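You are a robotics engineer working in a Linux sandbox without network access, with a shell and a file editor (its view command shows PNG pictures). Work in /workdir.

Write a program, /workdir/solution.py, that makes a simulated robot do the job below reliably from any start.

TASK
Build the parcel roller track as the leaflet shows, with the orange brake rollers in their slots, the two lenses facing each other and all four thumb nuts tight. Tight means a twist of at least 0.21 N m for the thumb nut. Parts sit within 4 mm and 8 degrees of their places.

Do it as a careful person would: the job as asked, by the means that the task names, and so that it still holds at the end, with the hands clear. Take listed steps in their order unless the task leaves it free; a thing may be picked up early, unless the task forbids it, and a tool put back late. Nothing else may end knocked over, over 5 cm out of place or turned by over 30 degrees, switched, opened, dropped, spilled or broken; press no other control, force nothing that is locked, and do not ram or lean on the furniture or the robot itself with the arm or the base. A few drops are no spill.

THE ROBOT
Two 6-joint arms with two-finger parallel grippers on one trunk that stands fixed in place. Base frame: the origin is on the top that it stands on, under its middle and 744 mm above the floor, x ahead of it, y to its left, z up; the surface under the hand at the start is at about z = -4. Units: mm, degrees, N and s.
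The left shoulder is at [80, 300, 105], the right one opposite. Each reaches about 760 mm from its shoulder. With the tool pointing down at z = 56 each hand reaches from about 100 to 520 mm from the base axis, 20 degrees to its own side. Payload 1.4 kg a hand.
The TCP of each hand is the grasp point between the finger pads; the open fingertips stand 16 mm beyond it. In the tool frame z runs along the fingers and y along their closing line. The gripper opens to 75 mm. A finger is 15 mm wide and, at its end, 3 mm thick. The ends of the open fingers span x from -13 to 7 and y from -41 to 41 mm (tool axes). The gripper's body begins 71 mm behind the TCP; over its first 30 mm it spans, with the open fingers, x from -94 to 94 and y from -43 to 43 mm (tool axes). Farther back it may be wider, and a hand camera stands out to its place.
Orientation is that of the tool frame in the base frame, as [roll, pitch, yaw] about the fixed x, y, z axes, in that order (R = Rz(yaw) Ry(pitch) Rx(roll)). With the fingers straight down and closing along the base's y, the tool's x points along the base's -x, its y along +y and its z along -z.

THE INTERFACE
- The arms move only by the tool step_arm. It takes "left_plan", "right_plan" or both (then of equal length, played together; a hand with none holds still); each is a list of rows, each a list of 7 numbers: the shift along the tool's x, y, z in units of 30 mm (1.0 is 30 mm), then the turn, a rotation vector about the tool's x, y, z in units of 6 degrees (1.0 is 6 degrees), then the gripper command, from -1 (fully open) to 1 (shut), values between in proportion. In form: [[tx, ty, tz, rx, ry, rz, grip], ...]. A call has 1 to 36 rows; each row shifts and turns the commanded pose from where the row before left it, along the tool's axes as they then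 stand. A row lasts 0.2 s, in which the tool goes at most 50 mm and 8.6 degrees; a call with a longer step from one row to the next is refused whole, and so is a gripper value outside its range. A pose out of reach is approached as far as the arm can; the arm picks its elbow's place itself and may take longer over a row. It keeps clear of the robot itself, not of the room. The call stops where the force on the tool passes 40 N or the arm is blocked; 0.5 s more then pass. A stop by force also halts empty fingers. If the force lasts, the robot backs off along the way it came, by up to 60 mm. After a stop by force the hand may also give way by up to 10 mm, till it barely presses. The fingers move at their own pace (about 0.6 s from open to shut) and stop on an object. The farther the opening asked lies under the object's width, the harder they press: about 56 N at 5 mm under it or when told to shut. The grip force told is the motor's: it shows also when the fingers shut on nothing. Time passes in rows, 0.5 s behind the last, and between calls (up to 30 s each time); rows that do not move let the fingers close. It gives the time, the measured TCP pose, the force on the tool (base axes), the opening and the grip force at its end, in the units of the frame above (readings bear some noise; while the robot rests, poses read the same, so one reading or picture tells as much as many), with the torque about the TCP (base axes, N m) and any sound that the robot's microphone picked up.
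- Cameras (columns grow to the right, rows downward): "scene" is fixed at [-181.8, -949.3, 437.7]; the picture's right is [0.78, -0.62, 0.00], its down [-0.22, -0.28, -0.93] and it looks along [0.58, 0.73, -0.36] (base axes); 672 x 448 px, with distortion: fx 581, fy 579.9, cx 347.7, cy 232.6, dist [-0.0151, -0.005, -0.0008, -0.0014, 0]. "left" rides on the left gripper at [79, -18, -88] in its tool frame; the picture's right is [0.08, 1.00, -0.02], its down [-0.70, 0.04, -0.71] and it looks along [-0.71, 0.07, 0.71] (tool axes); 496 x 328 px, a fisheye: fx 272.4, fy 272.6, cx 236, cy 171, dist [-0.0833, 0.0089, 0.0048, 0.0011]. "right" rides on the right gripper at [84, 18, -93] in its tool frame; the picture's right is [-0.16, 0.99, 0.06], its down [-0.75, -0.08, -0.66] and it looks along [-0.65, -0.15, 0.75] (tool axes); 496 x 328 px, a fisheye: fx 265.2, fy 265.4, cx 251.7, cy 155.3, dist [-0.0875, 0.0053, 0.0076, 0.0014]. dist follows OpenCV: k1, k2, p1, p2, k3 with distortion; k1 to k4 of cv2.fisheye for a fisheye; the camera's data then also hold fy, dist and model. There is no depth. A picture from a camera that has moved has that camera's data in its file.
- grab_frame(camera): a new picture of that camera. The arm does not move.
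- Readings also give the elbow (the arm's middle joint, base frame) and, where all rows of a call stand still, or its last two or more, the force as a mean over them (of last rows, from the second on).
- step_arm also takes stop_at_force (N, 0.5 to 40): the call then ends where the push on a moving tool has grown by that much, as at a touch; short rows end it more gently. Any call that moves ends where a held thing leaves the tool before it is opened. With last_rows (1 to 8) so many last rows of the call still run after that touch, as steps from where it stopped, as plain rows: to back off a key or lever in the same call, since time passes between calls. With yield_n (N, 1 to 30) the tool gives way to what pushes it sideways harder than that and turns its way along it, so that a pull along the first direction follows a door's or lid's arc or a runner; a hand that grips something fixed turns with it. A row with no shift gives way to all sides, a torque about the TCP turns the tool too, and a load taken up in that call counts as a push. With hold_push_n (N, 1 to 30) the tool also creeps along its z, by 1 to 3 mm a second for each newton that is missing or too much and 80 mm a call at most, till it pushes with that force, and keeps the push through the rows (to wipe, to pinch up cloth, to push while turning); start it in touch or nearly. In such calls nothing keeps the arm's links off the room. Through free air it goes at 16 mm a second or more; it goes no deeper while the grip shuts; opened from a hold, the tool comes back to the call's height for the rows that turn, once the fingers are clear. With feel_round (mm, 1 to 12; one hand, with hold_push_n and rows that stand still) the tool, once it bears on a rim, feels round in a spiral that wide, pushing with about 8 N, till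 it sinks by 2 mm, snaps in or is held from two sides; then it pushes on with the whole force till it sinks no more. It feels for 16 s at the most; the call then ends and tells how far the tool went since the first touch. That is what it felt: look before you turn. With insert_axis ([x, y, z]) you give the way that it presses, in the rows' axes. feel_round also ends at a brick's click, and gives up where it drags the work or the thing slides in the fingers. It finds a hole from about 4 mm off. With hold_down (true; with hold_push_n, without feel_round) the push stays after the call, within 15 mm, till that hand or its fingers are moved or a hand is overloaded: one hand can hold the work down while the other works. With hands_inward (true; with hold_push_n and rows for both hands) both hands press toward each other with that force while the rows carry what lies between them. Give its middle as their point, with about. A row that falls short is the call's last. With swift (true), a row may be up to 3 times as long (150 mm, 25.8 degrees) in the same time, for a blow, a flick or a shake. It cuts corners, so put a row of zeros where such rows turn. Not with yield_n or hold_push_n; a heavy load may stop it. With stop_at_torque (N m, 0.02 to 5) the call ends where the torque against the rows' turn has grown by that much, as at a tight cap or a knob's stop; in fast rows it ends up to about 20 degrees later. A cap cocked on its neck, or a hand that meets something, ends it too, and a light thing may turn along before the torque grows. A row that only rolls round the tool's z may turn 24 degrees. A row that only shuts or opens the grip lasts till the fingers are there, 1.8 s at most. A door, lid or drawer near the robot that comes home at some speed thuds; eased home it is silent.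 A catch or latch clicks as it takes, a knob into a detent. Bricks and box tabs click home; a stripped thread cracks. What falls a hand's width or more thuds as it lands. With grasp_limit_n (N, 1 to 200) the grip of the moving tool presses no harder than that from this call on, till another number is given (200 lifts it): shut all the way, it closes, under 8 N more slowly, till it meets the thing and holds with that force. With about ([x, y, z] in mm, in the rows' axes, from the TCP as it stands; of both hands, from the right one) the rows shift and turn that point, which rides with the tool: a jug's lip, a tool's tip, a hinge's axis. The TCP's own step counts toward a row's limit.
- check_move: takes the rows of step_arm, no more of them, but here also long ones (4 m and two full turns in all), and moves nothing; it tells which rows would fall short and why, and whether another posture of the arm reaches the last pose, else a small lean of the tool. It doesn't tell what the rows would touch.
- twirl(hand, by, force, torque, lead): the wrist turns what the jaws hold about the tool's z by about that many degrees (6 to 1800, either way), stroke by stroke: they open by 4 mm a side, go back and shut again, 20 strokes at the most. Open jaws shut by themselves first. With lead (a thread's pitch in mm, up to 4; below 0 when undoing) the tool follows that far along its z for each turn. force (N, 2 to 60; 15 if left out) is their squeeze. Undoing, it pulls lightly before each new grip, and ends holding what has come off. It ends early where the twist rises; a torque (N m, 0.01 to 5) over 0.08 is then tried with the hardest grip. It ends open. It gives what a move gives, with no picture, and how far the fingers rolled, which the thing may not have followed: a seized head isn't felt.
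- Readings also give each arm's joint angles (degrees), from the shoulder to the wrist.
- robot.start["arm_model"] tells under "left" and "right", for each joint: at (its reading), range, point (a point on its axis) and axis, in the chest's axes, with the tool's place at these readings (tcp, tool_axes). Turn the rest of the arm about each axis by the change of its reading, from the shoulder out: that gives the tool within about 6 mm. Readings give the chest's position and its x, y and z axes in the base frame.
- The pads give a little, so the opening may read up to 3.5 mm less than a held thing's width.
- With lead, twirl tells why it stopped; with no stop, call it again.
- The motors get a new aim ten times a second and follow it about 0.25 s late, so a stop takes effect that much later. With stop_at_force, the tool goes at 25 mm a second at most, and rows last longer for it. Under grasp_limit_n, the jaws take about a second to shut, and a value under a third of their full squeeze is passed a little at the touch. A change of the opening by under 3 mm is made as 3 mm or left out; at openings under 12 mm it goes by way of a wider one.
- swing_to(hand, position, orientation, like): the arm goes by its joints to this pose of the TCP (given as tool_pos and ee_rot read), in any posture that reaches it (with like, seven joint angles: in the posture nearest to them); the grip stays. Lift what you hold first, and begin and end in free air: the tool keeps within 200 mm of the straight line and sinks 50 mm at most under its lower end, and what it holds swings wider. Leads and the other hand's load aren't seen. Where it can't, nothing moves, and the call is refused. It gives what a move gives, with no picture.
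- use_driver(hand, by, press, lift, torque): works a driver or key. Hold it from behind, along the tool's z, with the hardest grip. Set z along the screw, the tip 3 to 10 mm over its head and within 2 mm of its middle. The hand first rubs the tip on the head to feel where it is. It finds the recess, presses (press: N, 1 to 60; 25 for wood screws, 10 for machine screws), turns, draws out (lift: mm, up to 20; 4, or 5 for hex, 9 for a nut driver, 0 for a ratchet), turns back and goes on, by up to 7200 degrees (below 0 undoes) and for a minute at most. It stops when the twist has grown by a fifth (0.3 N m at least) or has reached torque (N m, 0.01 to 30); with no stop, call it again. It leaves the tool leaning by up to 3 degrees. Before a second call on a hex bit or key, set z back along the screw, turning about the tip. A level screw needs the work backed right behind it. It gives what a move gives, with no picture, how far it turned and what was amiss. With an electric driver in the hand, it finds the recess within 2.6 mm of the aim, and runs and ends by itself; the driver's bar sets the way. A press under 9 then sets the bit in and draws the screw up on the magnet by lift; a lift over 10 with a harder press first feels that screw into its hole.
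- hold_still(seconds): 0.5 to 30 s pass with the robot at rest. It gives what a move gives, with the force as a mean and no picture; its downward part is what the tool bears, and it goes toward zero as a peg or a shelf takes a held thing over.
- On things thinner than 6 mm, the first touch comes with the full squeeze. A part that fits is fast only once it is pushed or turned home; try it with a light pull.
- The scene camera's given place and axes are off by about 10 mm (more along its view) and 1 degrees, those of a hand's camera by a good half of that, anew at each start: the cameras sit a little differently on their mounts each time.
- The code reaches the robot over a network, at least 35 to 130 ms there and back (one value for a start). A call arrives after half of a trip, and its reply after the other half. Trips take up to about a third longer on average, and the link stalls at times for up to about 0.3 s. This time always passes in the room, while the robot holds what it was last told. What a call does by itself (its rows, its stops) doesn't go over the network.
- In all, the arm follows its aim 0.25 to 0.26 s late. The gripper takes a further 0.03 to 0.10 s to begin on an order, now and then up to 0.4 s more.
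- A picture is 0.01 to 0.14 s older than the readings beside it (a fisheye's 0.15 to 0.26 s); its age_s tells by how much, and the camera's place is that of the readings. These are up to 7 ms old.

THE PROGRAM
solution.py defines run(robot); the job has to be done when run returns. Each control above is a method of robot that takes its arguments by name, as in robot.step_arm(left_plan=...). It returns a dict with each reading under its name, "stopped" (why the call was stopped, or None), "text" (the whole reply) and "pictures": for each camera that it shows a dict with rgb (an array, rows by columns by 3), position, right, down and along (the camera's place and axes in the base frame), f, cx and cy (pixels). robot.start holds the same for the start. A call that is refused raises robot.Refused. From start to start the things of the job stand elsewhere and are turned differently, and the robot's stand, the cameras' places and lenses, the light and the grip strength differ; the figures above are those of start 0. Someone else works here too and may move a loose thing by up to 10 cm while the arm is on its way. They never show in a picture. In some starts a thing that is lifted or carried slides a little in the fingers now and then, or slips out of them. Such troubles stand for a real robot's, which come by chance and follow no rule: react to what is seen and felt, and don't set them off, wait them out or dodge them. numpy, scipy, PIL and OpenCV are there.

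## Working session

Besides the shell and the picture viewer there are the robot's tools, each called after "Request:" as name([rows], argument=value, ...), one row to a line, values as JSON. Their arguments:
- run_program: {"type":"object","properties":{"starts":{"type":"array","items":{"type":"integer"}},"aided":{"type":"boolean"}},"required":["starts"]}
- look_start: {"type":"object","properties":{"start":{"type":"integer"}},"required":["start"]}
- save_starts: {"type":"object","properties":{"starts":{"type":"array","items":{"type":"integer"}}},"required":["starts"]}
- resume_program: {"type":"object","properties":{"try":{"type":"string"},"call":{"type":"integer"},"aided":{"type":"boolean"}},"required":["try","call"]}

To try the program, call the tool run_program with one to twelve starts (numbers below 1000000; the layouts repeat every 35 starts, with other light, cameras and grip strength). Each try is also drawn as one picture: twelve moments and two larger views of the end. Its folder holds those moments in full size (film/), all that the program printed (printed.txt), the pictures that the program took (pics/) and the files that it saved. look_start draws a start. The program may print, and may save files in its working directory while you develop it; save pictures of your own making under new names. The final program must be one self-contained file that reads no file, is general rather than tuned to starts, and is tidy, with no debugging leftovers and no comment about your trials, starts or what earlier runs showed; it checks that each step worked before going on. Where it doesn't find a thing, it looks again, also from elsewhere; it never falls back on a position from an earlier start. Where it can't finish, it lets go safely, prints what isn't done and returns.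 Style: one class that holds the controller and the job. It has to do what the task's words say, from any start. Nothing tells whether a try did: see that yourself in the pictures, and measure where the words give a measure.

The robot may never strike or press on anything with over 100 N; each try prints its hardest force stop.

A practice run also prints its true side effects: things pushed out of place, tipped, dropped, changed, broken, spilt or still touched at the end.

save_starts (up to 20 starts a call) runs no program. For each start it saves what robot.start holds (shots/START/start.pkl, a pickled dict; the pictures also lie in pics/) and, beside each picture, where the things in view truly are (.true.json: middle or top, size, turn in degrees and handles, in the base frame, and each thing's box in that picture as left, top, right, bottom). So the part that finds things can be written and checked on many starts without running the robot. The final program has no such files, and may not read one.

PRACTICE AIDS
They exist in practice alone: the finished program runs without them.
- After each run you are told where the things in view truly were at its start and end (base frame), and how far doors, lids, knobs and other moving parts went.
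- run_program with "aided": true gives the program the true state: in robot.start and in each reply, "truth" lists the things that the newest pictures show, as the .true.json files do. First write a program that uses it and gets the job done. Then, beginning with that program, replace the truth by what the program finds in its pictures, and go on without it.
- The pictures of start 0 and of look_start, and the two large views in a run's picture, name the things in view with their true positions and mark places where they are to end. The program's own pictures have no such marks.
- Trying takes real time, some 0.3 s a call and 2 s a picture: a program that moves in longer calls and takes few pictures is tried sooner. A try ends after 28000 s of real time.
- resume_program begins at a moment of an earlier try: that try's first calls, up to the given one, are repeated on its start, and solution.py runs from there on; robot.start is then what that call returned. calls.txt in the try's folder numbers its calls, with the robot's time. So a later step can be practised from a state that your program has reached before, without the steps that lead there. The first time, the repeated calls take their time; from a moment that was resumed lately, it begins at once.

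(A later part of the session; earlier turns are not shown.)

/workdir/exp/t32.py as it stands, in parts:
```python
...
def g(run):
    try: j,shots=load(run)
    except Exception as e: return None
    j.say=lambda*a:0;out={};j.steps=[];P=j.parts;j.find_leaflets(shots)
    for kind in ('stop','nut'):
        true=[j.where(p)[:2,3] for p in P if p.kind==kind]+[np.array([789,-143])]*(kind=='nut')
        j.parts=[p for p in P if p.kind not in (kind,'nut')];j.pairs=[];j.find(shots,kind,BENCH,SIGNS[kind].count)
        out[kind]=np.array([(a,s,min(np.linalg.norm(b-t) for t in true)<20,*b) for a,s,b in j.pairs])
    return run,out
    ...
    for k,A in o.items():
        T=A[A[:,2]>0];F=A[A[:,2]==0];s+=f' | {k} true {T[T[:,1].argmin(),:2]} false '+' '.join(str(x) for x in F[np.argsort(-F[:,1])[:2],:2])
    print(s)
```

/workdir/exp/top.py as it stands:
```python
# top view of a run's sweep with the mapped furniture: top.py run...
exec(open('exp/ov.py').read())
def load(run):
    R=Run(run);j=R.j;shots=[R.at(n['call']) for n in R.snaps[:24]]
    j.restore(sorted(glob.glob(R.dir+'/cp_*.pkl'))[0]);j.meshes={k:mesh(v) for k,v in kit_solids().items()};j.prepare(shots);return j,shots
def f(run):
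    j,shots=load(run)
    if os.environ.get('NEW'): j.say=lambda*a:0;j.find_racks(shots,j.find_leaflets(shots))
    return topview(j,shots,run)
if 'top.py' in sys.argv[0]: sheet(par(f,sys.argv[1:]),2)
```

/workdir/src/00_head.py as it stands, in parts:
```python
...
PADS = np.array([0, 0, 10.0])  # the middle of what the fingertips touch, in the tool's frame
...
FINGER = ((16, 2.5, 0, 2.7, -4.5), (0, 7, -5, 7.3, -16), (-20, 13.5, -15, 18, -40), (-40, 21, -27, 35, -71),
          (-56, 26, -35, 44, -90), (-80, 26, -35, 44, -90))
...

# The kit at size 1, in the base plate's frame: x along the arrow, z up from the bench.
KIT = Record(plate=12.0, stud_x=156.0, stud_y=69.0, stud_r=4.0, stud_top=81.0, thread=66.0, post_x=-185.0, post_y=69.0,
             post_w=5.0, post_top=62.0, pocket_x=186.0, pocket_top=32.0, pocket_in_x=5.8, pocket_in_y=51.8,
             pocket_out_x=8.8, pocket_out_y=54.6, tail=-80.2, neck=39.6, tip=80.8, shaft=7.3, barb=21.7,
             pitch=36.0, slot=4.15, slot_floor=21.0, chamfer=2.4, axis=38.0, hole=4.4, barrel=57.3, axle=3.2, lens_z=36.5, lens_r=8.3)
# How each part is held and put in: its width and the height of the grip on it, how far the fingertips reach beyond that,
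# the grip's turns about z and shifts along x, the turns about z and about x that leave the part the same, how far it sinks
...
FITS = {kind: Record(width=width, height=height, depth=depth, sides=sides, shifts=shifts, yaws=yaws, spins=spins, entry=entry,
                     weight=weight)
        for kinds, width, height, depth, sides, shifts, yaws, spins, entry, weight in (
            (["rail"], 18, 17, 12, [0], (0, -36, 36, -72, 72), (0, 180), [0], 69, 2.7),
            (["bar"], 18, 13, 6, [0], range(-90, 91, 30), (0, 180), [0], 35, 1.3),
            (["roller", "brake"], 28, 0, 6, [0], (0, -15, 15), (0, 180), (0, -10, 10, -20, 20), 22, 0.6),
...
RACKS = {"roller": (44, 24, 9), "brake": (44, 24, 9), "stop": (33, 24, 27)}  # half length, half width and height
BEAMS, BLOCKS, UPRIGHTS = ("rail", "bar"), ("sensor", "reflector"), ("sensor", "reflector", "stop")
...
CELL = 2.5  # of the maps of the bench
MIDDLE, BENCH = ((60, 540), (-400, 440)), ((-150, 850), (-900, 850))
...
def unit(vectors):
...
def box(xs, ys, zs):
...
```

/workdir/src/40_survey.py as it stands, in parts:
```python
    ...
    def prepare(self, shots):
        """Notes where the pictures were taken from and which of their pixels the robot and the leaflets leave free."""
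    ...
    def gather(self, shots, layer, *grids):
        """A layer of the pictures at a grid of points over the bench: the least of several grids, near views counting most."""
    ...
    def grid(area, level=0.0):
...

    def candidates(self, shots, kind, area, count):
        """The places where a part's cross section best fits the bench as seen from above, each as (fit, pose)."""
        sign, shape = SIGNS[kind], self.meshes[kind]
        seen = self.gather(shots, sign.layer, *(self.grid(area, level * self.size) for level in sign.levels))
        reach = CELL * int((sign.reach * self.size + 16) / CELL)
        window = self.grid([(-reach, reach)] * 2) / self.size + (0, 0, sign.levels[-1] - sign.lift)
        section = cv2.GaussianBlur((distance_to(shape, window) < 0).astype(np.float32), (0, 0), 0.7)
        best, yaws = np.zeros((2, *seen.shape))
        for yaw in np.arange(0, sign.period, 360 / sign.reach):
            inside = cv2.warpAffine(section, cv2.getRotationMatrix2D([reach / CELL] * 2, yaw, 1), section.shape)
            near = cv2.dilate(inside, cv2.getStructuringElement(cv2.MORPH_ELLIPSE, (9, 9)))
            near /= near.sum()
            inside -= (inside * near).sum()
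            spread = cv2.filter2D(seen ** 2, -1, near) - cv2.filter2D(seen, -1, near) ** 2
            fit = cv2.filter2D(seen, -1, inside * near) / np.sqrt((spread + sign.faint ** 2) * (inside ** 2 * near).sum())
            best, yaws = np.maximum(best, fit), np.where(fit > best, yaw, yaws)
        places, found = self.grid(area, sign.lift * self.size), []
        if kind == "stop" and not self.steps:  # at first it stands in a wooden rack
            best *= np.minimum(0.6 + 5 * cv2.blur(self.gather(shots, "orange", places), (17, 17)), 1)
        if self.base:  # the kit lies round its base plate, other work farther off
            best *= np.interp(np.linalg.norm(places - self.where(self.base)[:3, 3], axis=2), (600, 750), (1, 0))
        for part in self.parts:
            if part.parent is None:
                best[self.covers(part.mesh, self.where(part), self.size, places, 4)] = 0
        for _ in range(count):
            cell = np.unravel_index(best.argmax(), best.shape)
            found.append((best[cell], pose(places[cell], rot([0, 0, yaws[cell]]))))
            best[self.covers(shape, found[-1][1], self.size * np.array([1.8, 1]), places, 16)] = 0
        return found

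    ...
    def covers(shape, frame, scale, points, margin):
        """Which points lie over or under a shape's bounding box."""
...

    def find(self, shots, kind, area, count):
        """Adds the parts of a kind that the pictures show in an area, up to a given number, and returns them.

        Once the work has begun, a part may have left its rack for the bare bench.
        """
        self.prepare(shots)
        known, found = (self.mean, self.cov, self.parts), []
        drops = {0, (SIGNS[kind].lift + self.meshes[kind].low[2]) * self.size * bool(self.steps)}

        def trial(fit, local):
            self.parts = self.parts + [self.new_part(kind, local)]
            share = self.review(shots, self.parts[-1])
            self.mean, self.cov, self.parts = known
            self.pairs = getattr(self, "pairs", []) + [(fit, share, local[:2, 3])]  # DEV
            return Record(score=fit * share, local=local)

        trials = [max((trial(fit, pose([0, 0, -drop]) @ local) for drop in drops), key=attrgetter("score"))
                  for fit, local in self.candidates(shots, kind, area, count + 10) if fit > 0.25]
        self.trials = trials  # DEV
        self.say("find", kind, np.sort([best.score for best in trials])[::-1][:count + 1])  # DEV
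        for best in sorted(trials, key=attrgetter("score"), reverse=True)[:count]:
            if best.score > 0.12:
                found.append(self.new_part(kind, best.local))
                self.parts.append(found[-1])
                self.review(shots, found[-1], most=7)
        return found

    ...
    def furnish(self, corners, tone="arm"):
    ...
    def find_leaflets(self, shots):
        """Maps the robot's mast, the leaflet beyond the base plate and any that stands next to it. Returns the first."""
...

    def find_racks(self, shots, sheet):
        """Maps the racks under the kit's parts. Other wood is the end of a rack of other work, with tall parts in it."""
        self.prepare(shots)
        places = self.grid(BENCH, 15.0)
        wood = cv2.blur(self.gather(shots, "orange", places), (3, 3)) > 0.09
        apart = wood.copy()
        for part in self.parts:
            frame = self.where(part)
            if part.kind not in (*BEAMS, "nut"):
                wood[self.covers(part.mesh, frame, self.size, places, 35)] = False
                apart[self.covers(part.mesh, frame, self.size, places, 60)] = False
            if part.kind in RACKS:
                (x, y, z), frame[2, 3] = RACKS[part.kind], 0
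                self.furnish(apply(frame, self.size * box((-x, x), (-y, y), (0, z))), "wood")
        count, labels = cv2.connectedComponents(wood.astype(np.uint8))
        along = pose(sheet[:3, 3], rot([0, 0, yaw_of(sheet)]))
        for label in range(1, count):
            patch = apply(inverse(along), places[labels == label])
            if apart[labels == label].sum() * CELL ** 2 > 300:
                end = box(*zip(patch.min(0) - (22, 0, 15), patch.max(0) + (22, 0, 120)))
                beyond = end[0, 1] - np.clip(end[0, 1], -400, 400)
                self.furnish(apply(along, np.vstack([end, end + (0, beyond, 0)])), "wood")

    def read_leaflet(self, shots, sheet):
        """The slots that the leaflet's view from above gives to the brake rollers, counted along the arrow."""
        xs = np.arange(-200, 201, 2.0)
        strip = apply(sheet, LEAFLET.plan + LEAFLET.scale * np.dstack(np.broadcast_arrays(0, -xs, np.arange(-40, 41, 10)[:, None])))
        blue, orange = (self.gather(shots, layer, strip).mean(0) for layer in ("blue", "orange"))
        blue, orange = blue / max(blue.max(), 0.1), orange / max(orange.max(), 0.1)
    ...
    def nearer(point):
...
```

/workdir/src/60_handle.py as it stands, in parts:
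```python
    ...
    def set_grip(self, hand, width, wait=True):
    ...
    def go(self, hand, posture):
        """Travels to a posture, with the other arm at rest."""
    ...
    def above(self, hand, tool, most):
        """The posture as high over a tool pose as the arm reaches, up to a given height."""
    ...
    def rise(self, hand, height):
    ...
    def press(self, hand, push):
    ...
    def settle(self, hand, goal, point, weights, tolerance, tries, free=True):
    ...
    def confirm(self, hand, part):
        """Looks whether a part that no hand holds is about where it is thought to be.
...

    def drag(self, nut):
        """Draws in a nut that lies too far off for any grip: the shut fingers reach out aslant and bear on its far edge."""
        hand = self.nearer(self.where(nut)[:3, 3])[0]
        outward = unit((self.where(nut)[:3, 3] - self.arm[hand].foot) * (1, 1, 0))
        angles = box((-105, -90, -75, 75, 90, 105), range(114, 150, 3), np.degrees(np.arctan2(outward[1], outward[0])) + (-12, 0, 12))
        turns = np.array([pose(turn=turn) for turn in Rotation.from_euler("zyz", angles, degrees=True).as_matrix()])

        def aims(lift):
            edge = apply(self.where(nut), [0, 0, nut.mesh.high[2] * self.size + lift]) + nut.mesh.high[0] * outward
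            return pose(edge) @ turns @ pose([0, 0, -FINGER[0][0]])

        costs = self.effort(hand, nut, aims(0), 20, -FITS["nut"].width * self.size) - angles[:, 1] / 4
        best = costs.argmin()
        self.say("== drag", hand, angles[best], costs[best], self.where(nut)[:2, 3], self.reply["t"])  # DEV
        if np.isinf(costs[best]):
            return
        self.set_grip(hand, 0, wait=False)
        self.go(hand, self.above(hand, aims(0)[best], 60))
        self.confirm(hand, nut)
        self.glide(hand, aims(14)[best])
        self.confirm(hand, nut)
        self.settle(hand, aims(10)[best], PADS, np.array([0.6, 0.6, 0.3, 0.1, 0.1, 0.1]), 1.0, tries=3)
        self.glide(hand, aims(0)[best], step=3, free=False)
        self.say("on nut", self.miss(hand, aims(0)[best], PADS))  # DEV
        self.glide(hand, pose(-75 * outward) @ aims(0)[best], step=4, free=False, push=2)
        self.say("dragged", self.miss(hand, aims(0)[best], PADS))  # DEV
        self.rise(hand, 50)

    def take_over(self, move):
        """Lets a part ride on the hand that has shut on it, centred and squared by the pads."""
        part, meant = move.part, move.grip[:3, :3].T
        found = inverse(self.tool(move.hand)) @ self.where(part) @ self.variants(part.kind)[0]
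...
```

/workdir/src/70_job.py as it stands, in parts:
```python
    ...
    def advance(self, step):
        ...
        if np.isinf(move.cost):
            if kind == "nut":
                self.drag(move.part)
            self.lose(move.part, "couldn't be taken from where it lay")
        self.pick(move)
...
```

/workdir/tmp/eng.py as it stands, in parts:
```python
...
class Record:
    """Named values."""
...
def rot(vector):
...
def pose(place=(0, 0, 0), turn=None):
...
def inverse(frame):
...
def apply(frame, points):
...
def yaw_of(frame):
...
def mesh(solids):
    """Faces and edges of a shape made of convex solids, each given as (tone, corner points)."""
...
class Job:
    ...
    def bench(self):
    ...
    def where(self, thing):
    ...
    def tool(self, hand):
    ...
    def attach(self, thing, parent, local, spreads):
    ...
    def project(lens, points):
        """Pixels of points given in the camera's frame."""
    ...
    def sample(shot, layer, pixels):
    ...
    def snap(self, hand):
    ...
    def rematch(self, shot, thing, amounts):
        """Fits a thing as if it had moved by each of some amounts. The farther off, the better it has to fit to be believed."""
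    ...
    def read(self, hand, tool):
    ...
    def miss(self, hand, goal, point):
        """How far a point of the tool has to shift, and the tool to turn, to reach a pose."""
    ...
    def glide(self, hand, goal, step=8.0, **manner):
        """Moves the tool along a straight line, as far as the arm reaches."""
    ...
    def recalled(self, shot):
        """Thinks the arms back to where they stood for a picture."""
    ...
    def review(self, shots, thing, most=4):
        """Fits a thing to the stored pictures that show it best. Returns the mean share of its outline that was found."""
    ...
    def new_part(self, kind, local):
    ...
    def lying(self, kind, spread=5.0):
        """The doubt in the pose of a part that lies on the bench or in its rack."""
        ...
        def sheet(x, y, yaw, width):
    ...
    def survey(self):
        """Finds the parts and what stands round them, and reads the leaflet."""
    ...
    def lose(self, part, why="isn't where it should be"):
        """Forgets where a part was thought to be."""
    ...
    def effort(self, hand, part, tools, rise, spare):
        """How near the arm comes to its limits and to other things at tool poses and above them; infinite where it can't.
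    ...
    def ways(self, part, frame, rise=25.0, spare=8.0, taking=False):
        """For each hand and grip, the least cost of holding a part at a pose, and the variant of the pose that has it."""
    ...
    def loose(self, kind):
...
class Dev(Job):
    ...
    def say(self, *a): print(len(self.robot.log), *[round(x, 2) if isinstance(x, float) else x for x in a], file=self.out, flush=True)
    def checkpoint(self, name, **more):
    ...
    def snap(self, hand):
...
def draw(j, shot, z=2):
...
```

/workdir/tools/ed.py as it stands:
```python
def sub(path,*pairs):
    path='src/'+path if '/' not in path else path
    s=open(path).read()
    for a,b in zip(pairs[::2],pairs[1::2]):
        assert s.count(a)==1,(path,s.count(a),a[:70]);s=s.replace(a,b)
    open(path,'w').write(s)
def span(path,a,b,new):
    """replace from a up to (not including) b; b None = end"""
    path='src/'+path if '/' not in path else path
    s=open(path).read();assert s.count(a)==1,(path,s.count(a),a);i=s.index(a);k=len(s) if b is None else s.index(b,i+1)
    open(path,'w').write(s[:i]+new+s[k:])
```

```bash
cd /workdir; cat > /tmp/e.py <<'E'
exec(open('tools/ed.py').read())
sub('src/40_survey.py','return Record(score=fit * share, local=local)','return Record(score=fit * share ** 2, local=local)',
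'def find(self, shots, kind, area, count):','def find(self, shots, kind, area, count, least=0.07):',
'if best.score > 0.12:','if best.score > least:',
'kind, area, count):\n                return','kind, area, count, least=0.2):\n                return')
E
python3 /tmp/e.py; cat > exp/t33.py <<'E'
exec(open('exp/top.py').read())
def g(run):
    try: j,shots=load(run)
    except Exception as e: return None
    j.say=lambda*a:0;S=j.find_leaflets(shots);j.find_racks(shots,S);A=inverse(pose(S[:3,3],rot([0,0,yaw_of(S)])))
    P=np.vstack([apply(A@j.where(p),j.size*p.mesh.corners) for p in j.parts if abs(j.where(p)[1,3])<880])
    return run+f' base {(A@j.where(j.base))[:2,3].round()} ours {P[:,1].min():.0f} {P[:,1].max():.0f} racks '+' '.join(str(np.array([apply(A,f.mesh.corners)[:,0].mean(),apply(A,f.mesh.corners)[:,1].max(),apply(A,f.mesh.corners)[:,1].min()]).round()) for f in j.furniture if f.kind=='wood' and f.mesh.high[2]>100)
for l in par(g,[r for r in sorted(os.listdir('runs')) if r[:3] in ('024','025','027')]):
    if l: print(l)
E
time OMP_NUM_THREADS=1 python3 exp/t33.py | cut -c1-200
```

```text
024_start110 base [-238.  -16.] ours -554 536 racks [-240. -632. -916.]
024_start111 base [-306.   52.] ours -489 552 racks [-280. -571. -779.] [  -96.  -816. -1298.]
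024_start113 base [-262.    7.] ours -545 542 racks [-303. -625. -889.]
024_start114 base [-264.   30.] ours -576 554 racks [-254. -605. -852.] [  -55.  -860. -1459.]
025_start120 base [-222.    4.] ours -509 556 racks [-269. -599. -841.]
025_start121 base [-226.  -42.] ours -571 450 racks [-278. -677. -984.] [  -55.  -924. -1596.]
025_start122 base [-253.  -35.] ours -624 512 racks [-251. -656. -956.] [  -46.  -907. -1660.]
025_start123 base [-272.  -64.] ours -581 425 racks [ -314.  -697. -1028.] [ -121.  -950. -1835.]
025_start124 base [-249.  -50.] ours -569 482 racks [ -268.  -685. -1008.] [  -84.  -935. -1530.]
025_start125 base [-262.    4.] ours -501 499 racks [ -320.  -835. -1309.] [ -282.  -690. -1065.] [ -313.  -800. -1240.] [ -298.  -765. -1175.] [-310. -652. -935.] [-277. -632. -885.] [  -81.  -887. -
025_start126 base [-235. -104.] ours -630 452 racks [ -200.  -734. -1115.] [    6.  -967. -1682.]
025_start127 base [-212.   93.] ours -463 617 racks [-241. -540. -720.]
025_start128 base [-240.  -19.] ours -545 447 racks [ -226.  -672. -1044.] [-229. -653. -933.] [  -37.  -894. -1459.]
025_start129 base [-243.   89.] ours -454 606 racks [-686. 1428.  891.] [-266. -538. -722.]
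027_start10 base [-262.  -24.] ours -586 510 racks [-250. -646. -946.] [  -30.  -891. -1612.]
027_start14 base [-254.   14.] ours -537 528 racks [-232. -622. -872.]
027_start45 base [-262.  -24.] ours -586 511 racks [-252. -647. -946.] [  -33.  -890. -1605.]
027_start49 base [-253.   12.] ours -535 525 racks [-755.  953.  645.] [-230. -650. -944.] [-232. -616. -878.]
real	0m40.201s
user	1m16.977s
sys	0m1.397s
```

```bash
cd /workdir; cat > /tmp/e.py <<'E'
exec(open('tools/ed.py').read())
span('src/40_survey.py','    def find_racks(','    def read_leaflet(','''    def find_racks(self, shots, sheet):
        """Maps the racks under the kit's parts. Wood beyond the kit is the end of a rack of other work, with tall parts in it."""
        self.prepare(shots)
        places, along = self.grid(BENCH, 15.0), pose(self.where(self.base)[:3, 3] * (1, 1, 0), rot([0, 0, yaw_of(sheet)]))
        wood = cv2.blur(self.gather(shots, "orange", places), (3, 3)) > 0.09
        wood &= np.linalg.norm(places - along[:3, 3], axis=2) > KIT.spread
        for part in self.parts:
            frame = self.where(part)
            if part.kind not in (*BEAMS, "nut"):
                wood[self.covers(part.mesh, frame, self.size, places, 35)] = False
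            if part.kind in RACKS:
                (x, y, z), frame[2, 3] = RACKS[part.kind], 0
                self.furnish(apply(frame, self.size * box((-x, x), (-y, y), (0, z))), "wood")
        count, labels = cv2.connectedComponents(wood.astype(np.uint8))
        for label in range(1, count):
            patch = apply(inverse(along), places[labels == label])
            if len(patch) * CELL ** 2 > 300:
                end = box(*zip(patch.min(0) - (22, 0, 15), patch.max(0) + (22, 0, 120)))
                self.furnish(apply(along, np.vstack([end, end + (0, np.sign(end[0, 1]) * 250, 0)])), "wood")

''')
sub('src/40_survey.py','axis=2), (600, 750), (1, 0))','axis=2) - KIT.spread, (0, 160), (1, 0))',
'        if self.base:  # the kit lies round its base plate, other work farther off\n','        if self.base:\n')
sub('src/00_head.py','lens_z=36.5, lens_r=8.3)','lens_z=36.5,\n             lens_r=8.3, spread=590.0)',
"z up from the bench.\n","z up from the bench. Its loose parts lie within\n# the spread of the plate's middle.\n")
span('src/60_handle.py','    def drag(','    def take_over(','''    def drag(self, nut):
        """Draws in a nut that lies too far off for any grip: the shut fingers reach out aslant and bear on its far edge."""
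        hand = self.nearer(self.where(nut)[:3, 3])[0]
        outward = unit((self.where(nut)[:3, 3] - self.arm[hand].foot) * (1, 1, 0))
        angles = box(np.r_[-100:-69:10, 70:101:10], range(113, 150, 2), range(-32, 33, 8))
        turns = Rotation.from_euler("zyz", angles + (0, 0, np.degrees(np.arctan2(outward[1], outward[0]))), degrees=True)
        turns = np.array([pose(turn=turn) for turn in turns.as_matrix()])

        def aims(lift):
            edge = apply(self.where(nut), [0, 0, nut.mesh.high[2] * self.size + lift]) + 0.85 * nut.mesh.high[0] * outward
            return pose(edge) @ turns @ pose([0, 0, -FINGER[0][0]])

        costs = self.effort(hand, nut, aims(0), 20, -FITS["nut"].width * self.size) - angles[:, 1] / 4 + np.abs(angles[:, 2]) / 8
        best = costs.argmin()
        self.say("== drag", hand, angles[best], costs[best], self.where(nut)[:2, 3], self.reply["t"])  # DEV
        if np.isinf(costs[best]):
            return
        self.set_grip(hand, 0, wait=False)
        self.go(hand, self.above(hand, aims(0)[best], 60))
        self.confirm(hand, nut)
        self.glide(hand, aims(14)[best])
        self.confirm(hand, nut)
        self.settle(hand, aims(10)[best], PADS, np.array([0.6, 0.6, 0.3, 0.1, 0.1, 0.1]), 1.0, tries=3)
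        self.glide(hand, aims(-2)[best], step=3, free=False)
        self.press(hand, 1.5)
        self.say("on nut", self.miss(hand, aims(0)[best], PADS))  # DEV
        self.glide(hand, pose(-75 * outward) @ aims(0)[best], step=4, free=False, push=1.5)
        self.say("dragged", self.miss(hand, aims(0)[best], PADS))  # DEV
        self.rise(hand, 50)

''')
E
python3 /tmp/e.py; python3 build.py drag; (OMP_NUM_THREADS=1 timeout 560 python3 exp/t11.py | cut -c1-260)
```

```text
1 rai2 e2 .43/.09 | bar2 e1 .47 | rol6 e2 .67 | bra2 e1 .55 | sen1 e2 .52 | ref1 e2 .48/.01 | sto1 e1 .39/.03 | nut4 e-1 .58/.11 26
0 rai2 e3 .47/.06 | bar2 e3 .57 | rol6 e4 .61 | bra2 e4 .55/.07 | sen1 e4 .50 | ref1 e5 .49 | sto1 e6 .30/.07 | nut4 e-1 .39/.09 30
4 rai2 e2 .47/.08 | bar2 e2 .42 | rol6 e3 .60 | bra2 e2 .60 | sen1 e1 .63 | ref1 e3 .47 | sto1 e4 .26/.06 | nut4 e-1 .50/.24 27
6 rai2 e2 .38/.07 | bar2 e2 .40 | rol6 e2 .66 | bra2 e2 .59 | sen1 e2 .47 | ref1 e1 .54/.02 | sto1 e2 .27/.05 | nut4 e-1 .51/.08 29
8 rai2 e4 .36/.03 | bar2 e6 .42 | rol6 e8 .61 | bra2 e7 .62 | sen1 e7 .40 | ref1 e10 .54 | sto1 e7 .28/.05 | nut4 e-1 .49/.08 27
10 rai2 e5 .38/.01 | bar2 e4 .43 | rol6 e7 .51/.00 | bra2 e5 .52/.05 | sen1 e3 .39 | ref1 e-1 .40 | sto1 e8 .21/.09 | nut4 e1003 .33/.06 27
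13 rai2 e2 .40/.05 | bar2 e3 .47 | rol6 e5 .52 | bra2 e3 .57 | sen1 e2 .59 | ref1 e3 .38 | sto1 e5 .32/.03 | nut4 e-1 .53/.09 27
14 rai2 e4 .43/.05 | bar2 e5 .42 | rol6 e4 .66 | bra2 e4 .64 | sen1 e3 .53 | ref1 e5 .42/.03 | sto1 e5 .26/.08 | nut4 e-1 .42/.09 26
15 rai2 e3 .36/.07 | bar2 e2 .39 | rol6 e5 .55 | bra2 e5 .57 | sen1 e6 .51 | ref1 e3 .49 | sto1 e3 .24/.11 | nut4 e-1 .38/.08 30
16 rai2 e3 .42/.07 | bar2 e3 .45 | rol6 e5 .61 | bra2 e3 .54 | sen1 e5 .46 | ref1 e4 .36 | sto1 e6 .29/.09 | nut4 e-1 .28/.06 28
18 rai2 e7 .43/.07 | bar2 e8 .44 | rol6 e11 .53/.02 | bra2 e10 .45/.01 | sen1 e9 .56 | ref1 e12 .46/.00 | sto1 e12 .11/.08 | nut4 e-1 .47/.05 29
23 rai2 e2 .31/.24 | bar2 e3 .20 | rol6 e5 .47/.00 | bra2 e4 .53 | sen1 e5 .52 | ref1 e4 .34 | sto1 e5 .21/.10 | nut4 e-1 .51/.06 28
```

```bash
cd /workdir; cat > exp/t34.py <<'E'
exec(open('exp/top.py').read())
def g(run):
    j,shots=load(run);j.say=lambda*a:0;j.steps=[];j.find_leaflets(shots);j.parts=[p for p in j.parts if p.kind not in('stop','nut')];P=j.parts
    j.find(shots,'stop',BENCH,1);ims=[]
    for t in sorted(j.trials,key=lambda t:-t.score)[:2]:
        p=j.new_part('stop',t.local);j.parts=P[:-1]+[p];j.review(shots,p);c=apply(j.where(p),[0,0,40]);L=[]
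        for s in shots:
            q=apply(inverse(s.camera),c);u=j.project(s.lens,q[None])[0]
            if q[2]>0 and j.sample(s,'free',u[None,None])[0,0]>.5: L.append((np.linalg.norm(q),s,u))
        for d,s,u in (sorted(L,key=lambda x:x[0])*4)[:4]:
            with j.recalled(s): im=draw(j,s,2)
            im=cv2.getRectSubPix(im,(170,170),tuple(map(float,u*2)))[::-1,::-1].copy();cv2.putText(im,f'{t.score:.2f} {d:.0f}',(2,12),0,.45,(0,255,255));ims.append(im)
    return ims
sheet(sum(par(g,['025_start123','025_start129','025_start124','025_start128']),[]),8)
E
OMP_NUM_THREADS=1 python3 exp/t34.py | cut -c1-200
```

```text
(no output)
```

View /workdir/tmp/a.png

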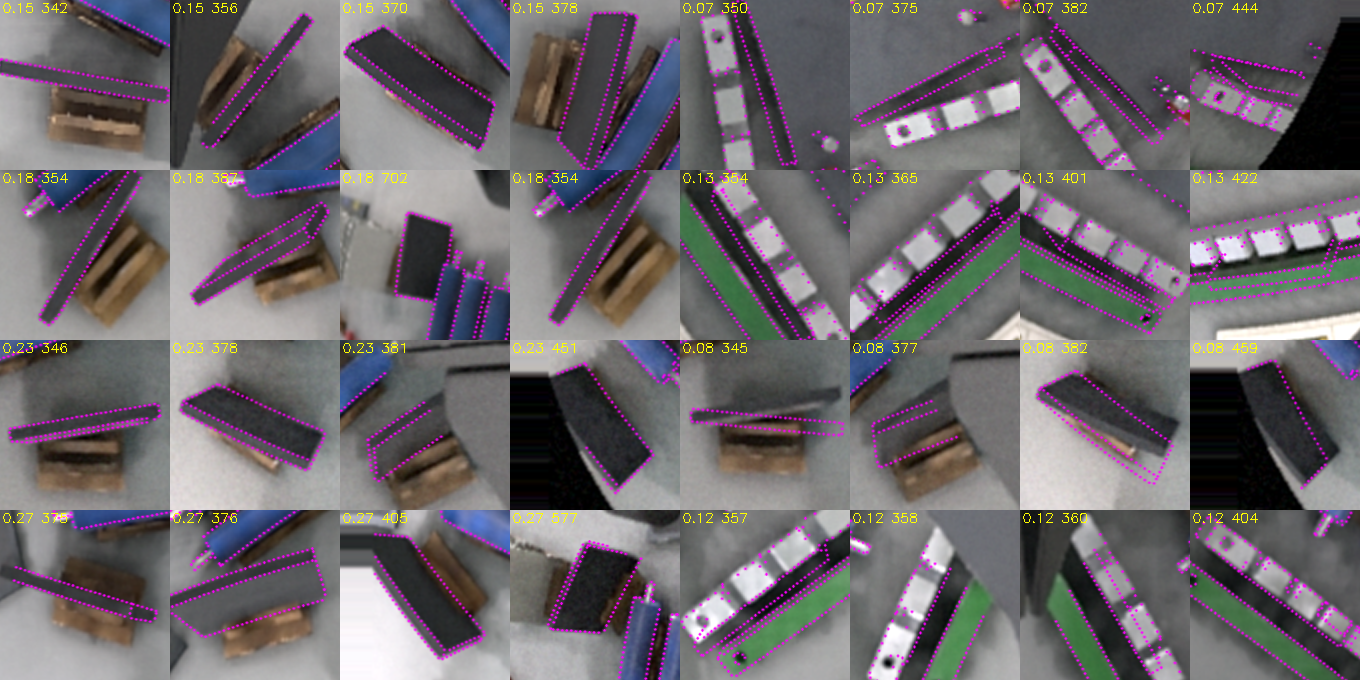

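```bash
cd /workdir; cat > /tmp/e.py <<'E'
exec(open('tools/ed.py').read())
sub('src/40_survey.py','np.minimum(0.6 + 5 * cv2.blur(self.gather(shots, "orange", places), (17, 17)), 1)','np.minimum(0.35 + 3 * cv2.blur(self.gather(shots, ("orange", "tint"), places), (17, 17)), 1)')
E
python3 /tmp/e.py; sed -i "s/for kind in ('stop','nut'):/for kind in ('stop',):/; s/T\[T\[:,1\].argmin(),:2\]/T[T[:,1].argmax(),:2]/" exp/t32.py; OMP_NUM_THREADS=1 python3 exp/t32.py | cut -c1-200; python3 build.py drag
```

```text
024_start110 | stop true [0.41 0.75] false [0.47 0.31] [0.4  0.27]
024_start111 | stop true [0.63 0.69] false [0.28 0.13] [0.3  0.12]
024_start113 | stop true [0.63 0.67] false [0.48 0.41] [0.3  0.34]
024_start114 | stop true [0.66 0.63] false [0.28 0.17] [0.41 0.17]
025_start120 | stop true [0.63 0.71] false [0.34 0.35] [0.38 0.32]
025_start121 | stop true [0.71 0.72] false [0.42 0.3 ] [0.25 0.22]
025_start122 | stop true [0.56 0.63] false [0.28 0.36] [0.36 0.31]
025_start123 | stop true [0.52 0.58] false [0.29 0.43] [0.27 0.41]
025_start124 | stop true [0.49 0.76] false [0.32 0.37] [0.61 0.35]
025_start125 | stop true [0.51 0.62] false [0.3  0.29] [0.28 0.18]
025_start126 | stop true [0.66 0.69] false [0.33 0.41] [0.27 0.25]
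025_start127 | stop true [0.49 0.73] false [0.32 0.4 ] [0.58 0.35]
025_start128 | stop true [0.59 0.67] false [0.49 0.4 ] [0.29 0.3 ]
025_start129 | stop true [0.52 0.63] false [0.25 0.39] [0.34 0.12]
027_start10 | stop true [0.53 0.63] false [0.3  0.35] [0.31 0.29]
027_start14 | stop true [0.61 0.68] false [0.32 0.42] [0.63 0.3 ]
027_start45 | stop true [0.5  0.65] false [0.28 0.54] [0.38 0.43]
027_start49 | stop true [0.56 0.71] false [0.29 0.55] [0.75 0.32]
```

Request:
run_program(starts=[10,45,49], aided=true)

```text
start 10: the program ran to its end; ended at 573 s after 323 calls; force stops 0; side effects: none; picture: runs/028_start10/film.png
truly, at the start (base frame, mm): track base middle [327.0, 3.0, 36.0], turned -75.0 degrees; slotted rail middle [412.0, 266.0, 11.0], turned -76.0 degrees; guide bar middle [468.0, 273.0, 4.0], turned -83.0 degrees; slotted rail middle [509.0, -163.0, 11.0], turned -81.0 degrees; guide bar middle [577.0, -139.0, 4.0], turned -68.0 degrees; roller middle [210.0, 425.0, 14.0], turned -74.0 degrees; roller middle [448.0, -409.0, 14.0], turned -75.0 degrees; roller middle [244.0, 307.0, 14.0], turned -74.0 degrees; roller middle [401.0, -233.0, 14.0], turned -75.0 degrees; brake roller middle [261.0, 249.0, 14.0], turned -74.0 degrees; roller middle [432.0, -351.0, 14.0], turned -75.0 degrees; brake roller middle [227.0, 366.0, 14.0], turned -74.0 degrees; roller middle [416.0, -292.0, 14.0], turned -75.0 degrees; end stop middle [400.0, -521.0, 39.0], turned 137.0 degrees; light sensor middle [133.0, 180.0, 19.0], turned -173.0 degrees; thumb nut middle [38.0, 454.0, 2.0], turned -178.0 degrees
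truly, at the end (base frame, mm): track base middle [327.0, 3.0, 36.0], turned -75.0 degrees; slotted rail middle [412.0, 266.0, 11.0], turned -76.0 degrees; guide bar middle [468.0, 273.0, 4.0], turned -83.0 degrees; slotted rail middle [509.0, -163.0, 11.0], turned -81.0 degrees; guide bar middle [572.0, -139.0, 4.0], turned -70.0 degrees; roller middle [210.0, 425.0, 14.0], turned -74.0 degrees; roller middle [448.0, -409.0, 14.0], turned -75.0 degrees; roller middle [244.0, 307.0, 14.0], turned -74.0 degrees; roller middle [401.0, -233.0, 14.0], turned -75.0 degrees; brake roller middle [261.0, 249.0, 14.0], turned -74.0 degrees; roller middle [432.0, -351.0, 14.0], turned -75.0 degrees; brake roller middle [227.0, 366.0, 14.0], turned -74.0 degrees; roller middle [416.0, -292.0, 14.0], turned -75.0 degrees; end stop middle [400.0, -521.0, 39.0], turned 137.0 degrees; light sensor middle [133.0, 180.0, 19.0], turned -173.0 degrees; reflector middle [156.0, 497.0, 19.0], turned 80.0 degrees
.0 [-0.97 -0.98 -0.95 -0.88  1.   -0.7   0.99 -0.81]
84 find rail [0.4  0.36 0.01]
84 find bar [0.45 0.42]
84 find roller [0.74 0.74 0.72 0.62 0.6  0.48 0.01]
84 find brake [0.54 0.51 0.05]
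84 find sensor [0.42]
84 find reflector [0.38]
84 find stop [0.22 0.07]
84 find nut [0.61 0.52 0.51 0.36 0.07]
118 leaflet [578.16  81.25  11.78 389.88] 0.23975496
118 leaflet [ 793.71 -718.09   14.46  388.88] 0.12973212
118 far [ 788.31 -143.1 ] inf
118 == drag right [-80. 115.  24.] -24.61 [ 788.31 -143.1 ] 224.1
127 on nut [ 0.83 -3.17 -2.53 -0.37  0.39 -0.2 ]
128 dragged [80.29 11.46 14.41  0.36 -1.9  -0.87]
140 find nut [0.17 0.06]
222 find nut [0.35 0.04]
222 far [ 741.93 -157.05] inf
222 == drag right [100. 125.  16.] -28.6 [ 741.93 -157.05] 406.2
229 on nut [-1.27  1.1  -6.7  -0.08  0.45  0.13]
230 dragged [72.05 13.43  1.63  0.66  0.33 -0.57]
241 find nut [0.09 0.06]
323 find nut [0.08 0.07]

start 45: the program ran to its end; ended at 280 s after 140 calls; force stops 0; side effects: none; picture: runs/028_start45/film.png
truly, at the start (base frame, mm): track base middle [327.0, 3.0, 36.0], turned -75.0 degrees; slotted rail middle [412.0, 266.0, 11.0], turned -76.0 degrees; guide bar middle [468.0, 273.0, 4.0], turned -83.0 degrees; slotted rail middle [509.0, -163.0, 11.0], turned -81.0 degrees; guide bar middle [577.0, -139.0, 4.0], turned -68.0 degrees; roller middle [210.0, 425.0, 14.0], turned -74.0 degrees; roller middle [448.0, -409.0, 14.0], turned -75.0 degrees; roller middle [244.0, 307.0, 14.0], turned -74.0 degrees; roller middle [401.0, -233.0, 14.0], turned -75.0 degrees; brake roller middle [261.0, 249.0, 14.0], turned -74.0 degrees; roller middle [432.0, -351.0, 14.0], turned -75.0 degrees; brake roller middle [227.0, 366.0, 14.0], turned -74.0 degrees; roller middle [416.0, -292.0, 14.0], turned -75.0 degrees; end stop middle [400.0, -521.0, 39.0], turned 137.0 degrees; light sensor middle [133.0, 180.0, 19.0], turned -173.0 degrees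; reflector middle [156.0, 497.0, 19.0], turned 80.0 degrees
truly, at the end (base frame, mm): track base middle [327.0, 3.0, 36.0], turned -75.0 degrees; slotted rail middle [412.0, 266.0, 11.0], turned -76.0 degrees; guide bar middle [468.0, 273.0, 4.0], turned -83.0 degrees; slotted rail middle [509.0, -163.0, 11.0], turned -81.0 degrees; guide bar middle [577.0, -139.0, 4.0], turned -68.0 degrees; roller middle [210.0, 425.0, 14.0], turned -74.0 degrees; roller middle [448.0, -409.0, 14.0], turned -75.0 degrees; roller middle [244.0, 307.0, 14.0], turned -74.0 degrees; roller middle [401.0, -233.0, 14.0], turned -75.0 degrees; brake roller middle [261.0, 249.0, 14.0], turned -74.0 degrees; roller middle [432.0, -351.0, 14.0], turned -75.0 degrees; brake roller middle [227.0, 366.0, 14.0], turned -74.0 degrees; roller middle [416.0, -292.0, 14.0], turned -75.0 degrees; end stop middle [400.0, -521.0, 39.0], turned 137.0 degrees; light sensor middle [133.0, 180.0, 19.0], turned -173.0 degrees; reflector middle [156.0, 497.0, 19.0], turned 80.0 degrees
84 sizes [1.14 1.03 1.17 1.03 1.16 1.04 1.15 1.05 1.16 1.06]
84 leaflet [575.08  81.31  11.7  384.36] 0.24543613
84 leaflet [ 786.27 -708.19   14.18  379.59] 0.18164492
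84 slots -122.0 [-0.93 -0.97 -0.93 -0.8   0.96 -0.6   0.94 -0.75]
84 find rail [0.33 0.32 0.01]
84 find bar [0.43 0.42]
84 find roller [0.72 0.7  0.65 0.62 0.58 0.57]
84 find brake [0.58 0.51]
84 find sensor [0.49]
84 find reflector [0.37]
84 find stop [0.21 0.07]
84 find nut [0.57 0.51 0.49 0.35 0.06]
118 leaflet [576.57  81.36  11.8  387.22] 0.282629
118 leaflet [ 791.8  -716.26   14.61  387.1 ] 0.19131903
118 far [ 785.36 -142.44] inf
118 == drag right [-80. 115.  24.] -24.88 [ 785.36 -142.44] 230.7
127 on nut [-0.52 -0.34 -1.15  0.08  0.3  -0.17]
128 dragged [77.68 15.65 15.36  0.47 -2.09  0.09]
140 find nut [0.36 0.18]
140 far [ 626.41 -359.89] 2.75

start 49: the program ran to its end; ended at 291 s after 158 calls; force stops 0; side effects: none; picture: runs/028_start49/film.png
truly, at the start (base frame, mm): track base middle [283.0, -13.0, 38.0], turned -104.0 degrees; slotted rail middle [481.0, 185.0, 13.0], turned -106.0 degrees; guide bar middle [529.0, 155.0, 5.0], turned -106.0 degrees; slotted rail middle [330.0, -317.0, 13.0], turned -105.0 degrees; guide bar middle [397.0, -323.0, 5.0], turned -113.0 degrees; roller middle [390.0, 412.0, 16.0], turned -106.0 degrees; roller middle [175.0, -434.0, 16.0], turned -104.0 degrees; roller middle [355.0, 293.0, 16.0], turned -106.0 degrees; roller middle [221.0, -254.0, 16.0], turned -104.0 degrees; brake roller middle [338.0, 234.0, 16.0], turned -106.0 degrees; roller middle [191.0, -374.0, 16.0], turned -104.0 degrees; brake roller middle [373.0, 352.0, 16.0], turned -106.0 degrees; roller middle [206.0, -314.0, 16.0], turned -104.0 degrees; end stop middle [16.0, -475.0, 41.0], turned 99.0 degrees; light sensor middle [446.0, 237.0, 21.0], turned 176.0 degrees; reflector middle [559.0, 421.0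, 21.0], turned -142.0 degrees
truly, at the end (base frame, mm): track base middle [283.0, -13.0, 38.0], turned -104.0 degrees; slotted rail middle [481.0, 185.0, 13.0], turned -106.0 degrees; guide bar middle [529.0, 155.0, 5.0], turned -106.0 degrees; slotted rail middle [330.0, -317.0, 13.0], turned -105.0 degrees; guide bar middle [397.0, -323.0, 5.0], turned -113.0 degrees; roller middle [390.0, 412.0, 16.0], turned -106.0 degrees; roller middle [175.0, -434.0, 16.0], turned -104.0 degrees; roller middle [355.0, 293.0, 16.0], turned -106.0 degrees; roller middle [221.0, -254.0, 16.0], turned -104.0 degrees; brake roller middle [338.0, 234.0, 16.0], turned -106.0 degrees; roller middle [191.0, -374.0, 16.0], turned -104.0 degrees; brake roller middle [373.0, 352.0, 16.0], turned -106.0 degrees; roller middle [206.0, -314.0, 16.0], turned -104.0 degrees; end stop middle [16.0, -475.0, 41.0], turned 99.0 degrees; light sensor middle [446.0, 237.0, 21.0], turned 176.0 degrees; reflector middle [559.0, 421.0, 21.0], turned -142.0 degrees
34.16 -871.48  -13.45  421.85] 0.15785325
84 slots -120.0 [-0.98 -0.99 -0.96 -0.93  1.   -0.78  0.98 -0.85]
84 find rail [0.49 0.37 0.08]
84 find bar [0.59 0.51]
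84 find roller [0.73 0.72 0.71 0.68 0.67 0.62]
84 find brake [0.6  0.6  0.05]
84 find sensor [0.43]
84 find reflector [0.53 0.02]
84 find stop [0.28 0.09]
84 find nut [0.62 0.5  0.48 0.45 0.08]
118 leaflet [ 521.   -102.42  -17.91  415.41] 0.27175787
118 leaflet [ 334.07 -873.36  -13.81  424.58] 0.22866781
118 far [738.54 350.82] inf
118 == drag left [100. 135.   0.] -33.14 [738.54 350.82] 219.4
126 on nut [ 1.2   0.64  2.39  0.14 -0.15 -0.08]
127 dragged [79.22  5.8  11.1   0.41 -1.54 -0.43]
138 find nut [0.56 0.05]
138 far [732.99 357.14] inf
138 == drag left [100. 135.   0.] -33.29 [732.99 357.14] 257.1
146 on nut [ 0.52 -0.01  1.4  -0.09 -0.19  0.17]
147 dragged [82.31  2.47 15.6  -0.54 -2.48 -0.98]
158 find nut [0.42 0.13]
```

```bash
cd /workdir; export OMP_NUM_THREADS=1; python3 exp/ov.py 028_start49 4 0.7 121-128 145-149; cp tmp/a.png tmp/b1.png; python3 exp/ov.py 028_start10 4 0.7 124 130 227 232; cp tmp/a.png tmp/b2.png;  python3 exp/ov.py 028_start45 4 0.7 124 130 134 140;python3 -c "
import cv2,numpy as np
cv2.imwrite('tmp/a.png',np.vstack([cv2.imread('tmp/'+n+'.png') for n in ('b1','b2','a')]))"
```

```text
(no output)
```

View /workdir/tmp/a.png

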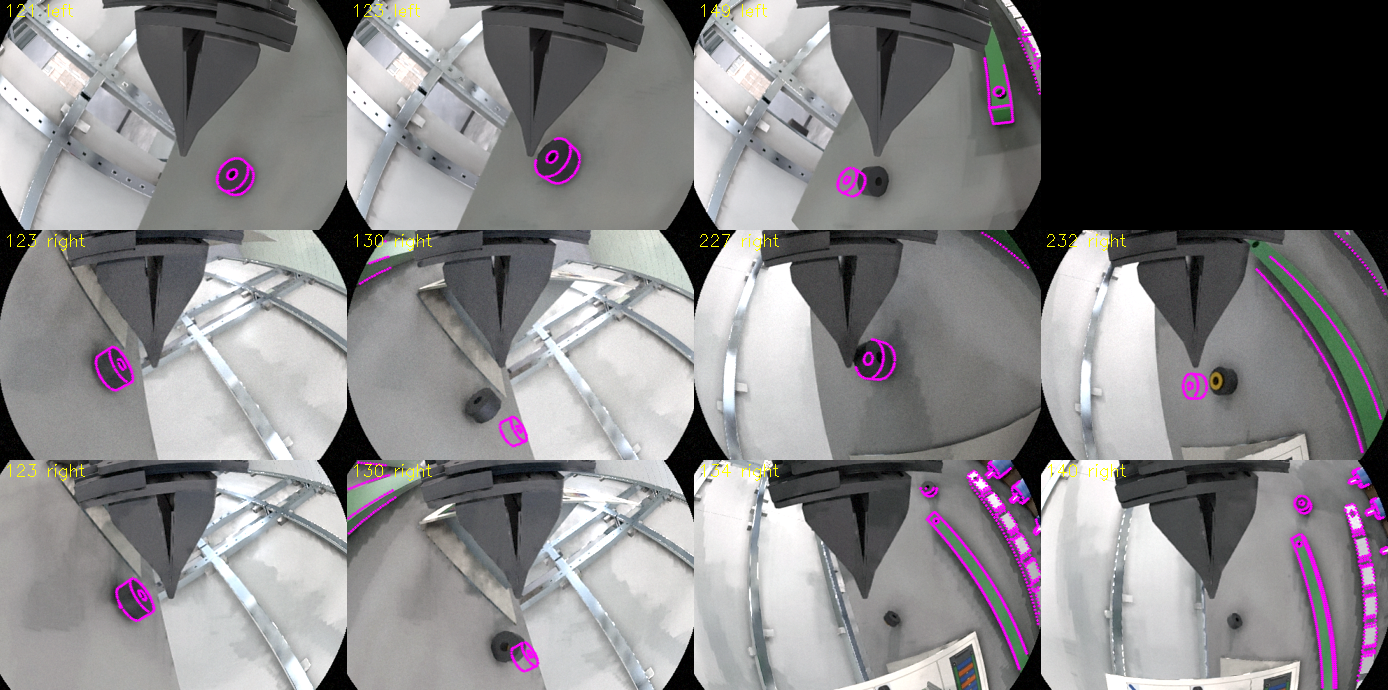

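```bash
cd /workdir; cat > /tmp/e.py <<'E'
exec(open('tools/ed.py').read())
span('src/60_handle.py','    def drag(','    def take_over(','''    def rake(self, nut):
        """Draws a nut nearer with shut fingers that reach out aslant over its far edge. A longer stroke could roll it over."""
        hand = self.nearer(self.where(nut)[:3, 3])[0]
        x, y, _ = self.where(nut)[:3, 3] - self.arm[hand].foot
        angles = box(range(-32, 33, 8), range(113, 150, 2), (-95, -90, -85, 85, 90, 95))
        edge = pose(self.size * nut.mesh.high * (1, 0, 1) + (4, 0, 0))
        tools = np.array([pose(turn=rot([0, 0, np.degrees(np.arctan2(y, x)) + yaw])) @ edge
                          @ pose(turn=rot([0, pitch, 0]) @ rot([0, 0, roll])) for yaw, pitch, roll in angles])

        def aims(lift):
            return pose(apply(self.where(nut), [0, 0, lift])) @ tools @ pose([-2.5, 0, -FINGER[0][0]])

        costs = self.effort(hand, nut, aims(0), 20, -FITS["nut"].width * self.size)
        costs += np.abs(np.abs(angles) - (0, 150, 90)) @ (0.1, 0.25, 0.4)
        best = costs.argmin()
        self.say("== rake", hand, angles[best], costs[best], self.where(nut)[:2, 3], self.reply["t"])  # DEV
        if np.isinf(costs[best]):
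            self.lose(nut, "lies out of reach")
        self.set_grip(hand, 0, wait=False)
        self.go(hand, self.above(hand, aims(0)[best], 45))
        self.confirm(hand, nut)
        self.glide(hand, aims(14)[best])
        self.confirm(hand, nut)
        self.settle(hand, aims(10)[best], PADS, np.array([0.6, 0.6, 0.3, 0.1, 0.1, 0.1]), 0.8, tries=4)
        self.glide(hand, aims(-2)[best], step=3, free=False)
        self.press(hand, 2)
        self.say("on nut", self.miss(hand, aims(0)[best], PADS))  # DEV
        stroke = pose(-20 * unit(tools[best, :3, 2] * (1, 1, 0)))
        self.glide(hand, stroke @ self.tool(hand), step=3, free=False, push=1.5)
        self.say("raked", self.miss(hand, stroke @ aims(0)[best], PADS))  # DEV
        self.rise(hand, 45)
        self.attach(nut, None, pose([0, 0, -self.bench]) @ stroke @ self.where(nut), self.lying("nut", 2))
        self.rematch(self.snap(hand), nut, (0, 6, 12, 20))

''')
sub('src/70_job.py','''            if kind == "nut":
                self.drag(move.part)
''','''            for _ in range(8 * (kind == "nut")):
                if self.ways(move.part, self.where(move.part), taking=True).costs.min() > 6:
                    self.rake(move.part)
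''')
E
python3 /tmp/e.py; cat > dev/drag.py <<'E'
def main(j):
    j.survey();j.checkpoint('drag')
    nut=max(j.loose('nut'),key=lambda p:min(np.linalg.norm(j.where(p)[:3,3]-a.foot) for a in j.arm.values()))
    for _ in range(8):
        c=j.ways(nut,j.where(nut),taking=True).costs.min();j.say('far',j.where(nut)[:2,3],c)
        if c<6: break
        j.rake(nut)
    print(''.join(l for l in open('say.txt') if int(l.split()[0])>110 and 'calib' not in l and 'leaf' not in l))
E
python3 build.py drag
```

```text
(no output)
```

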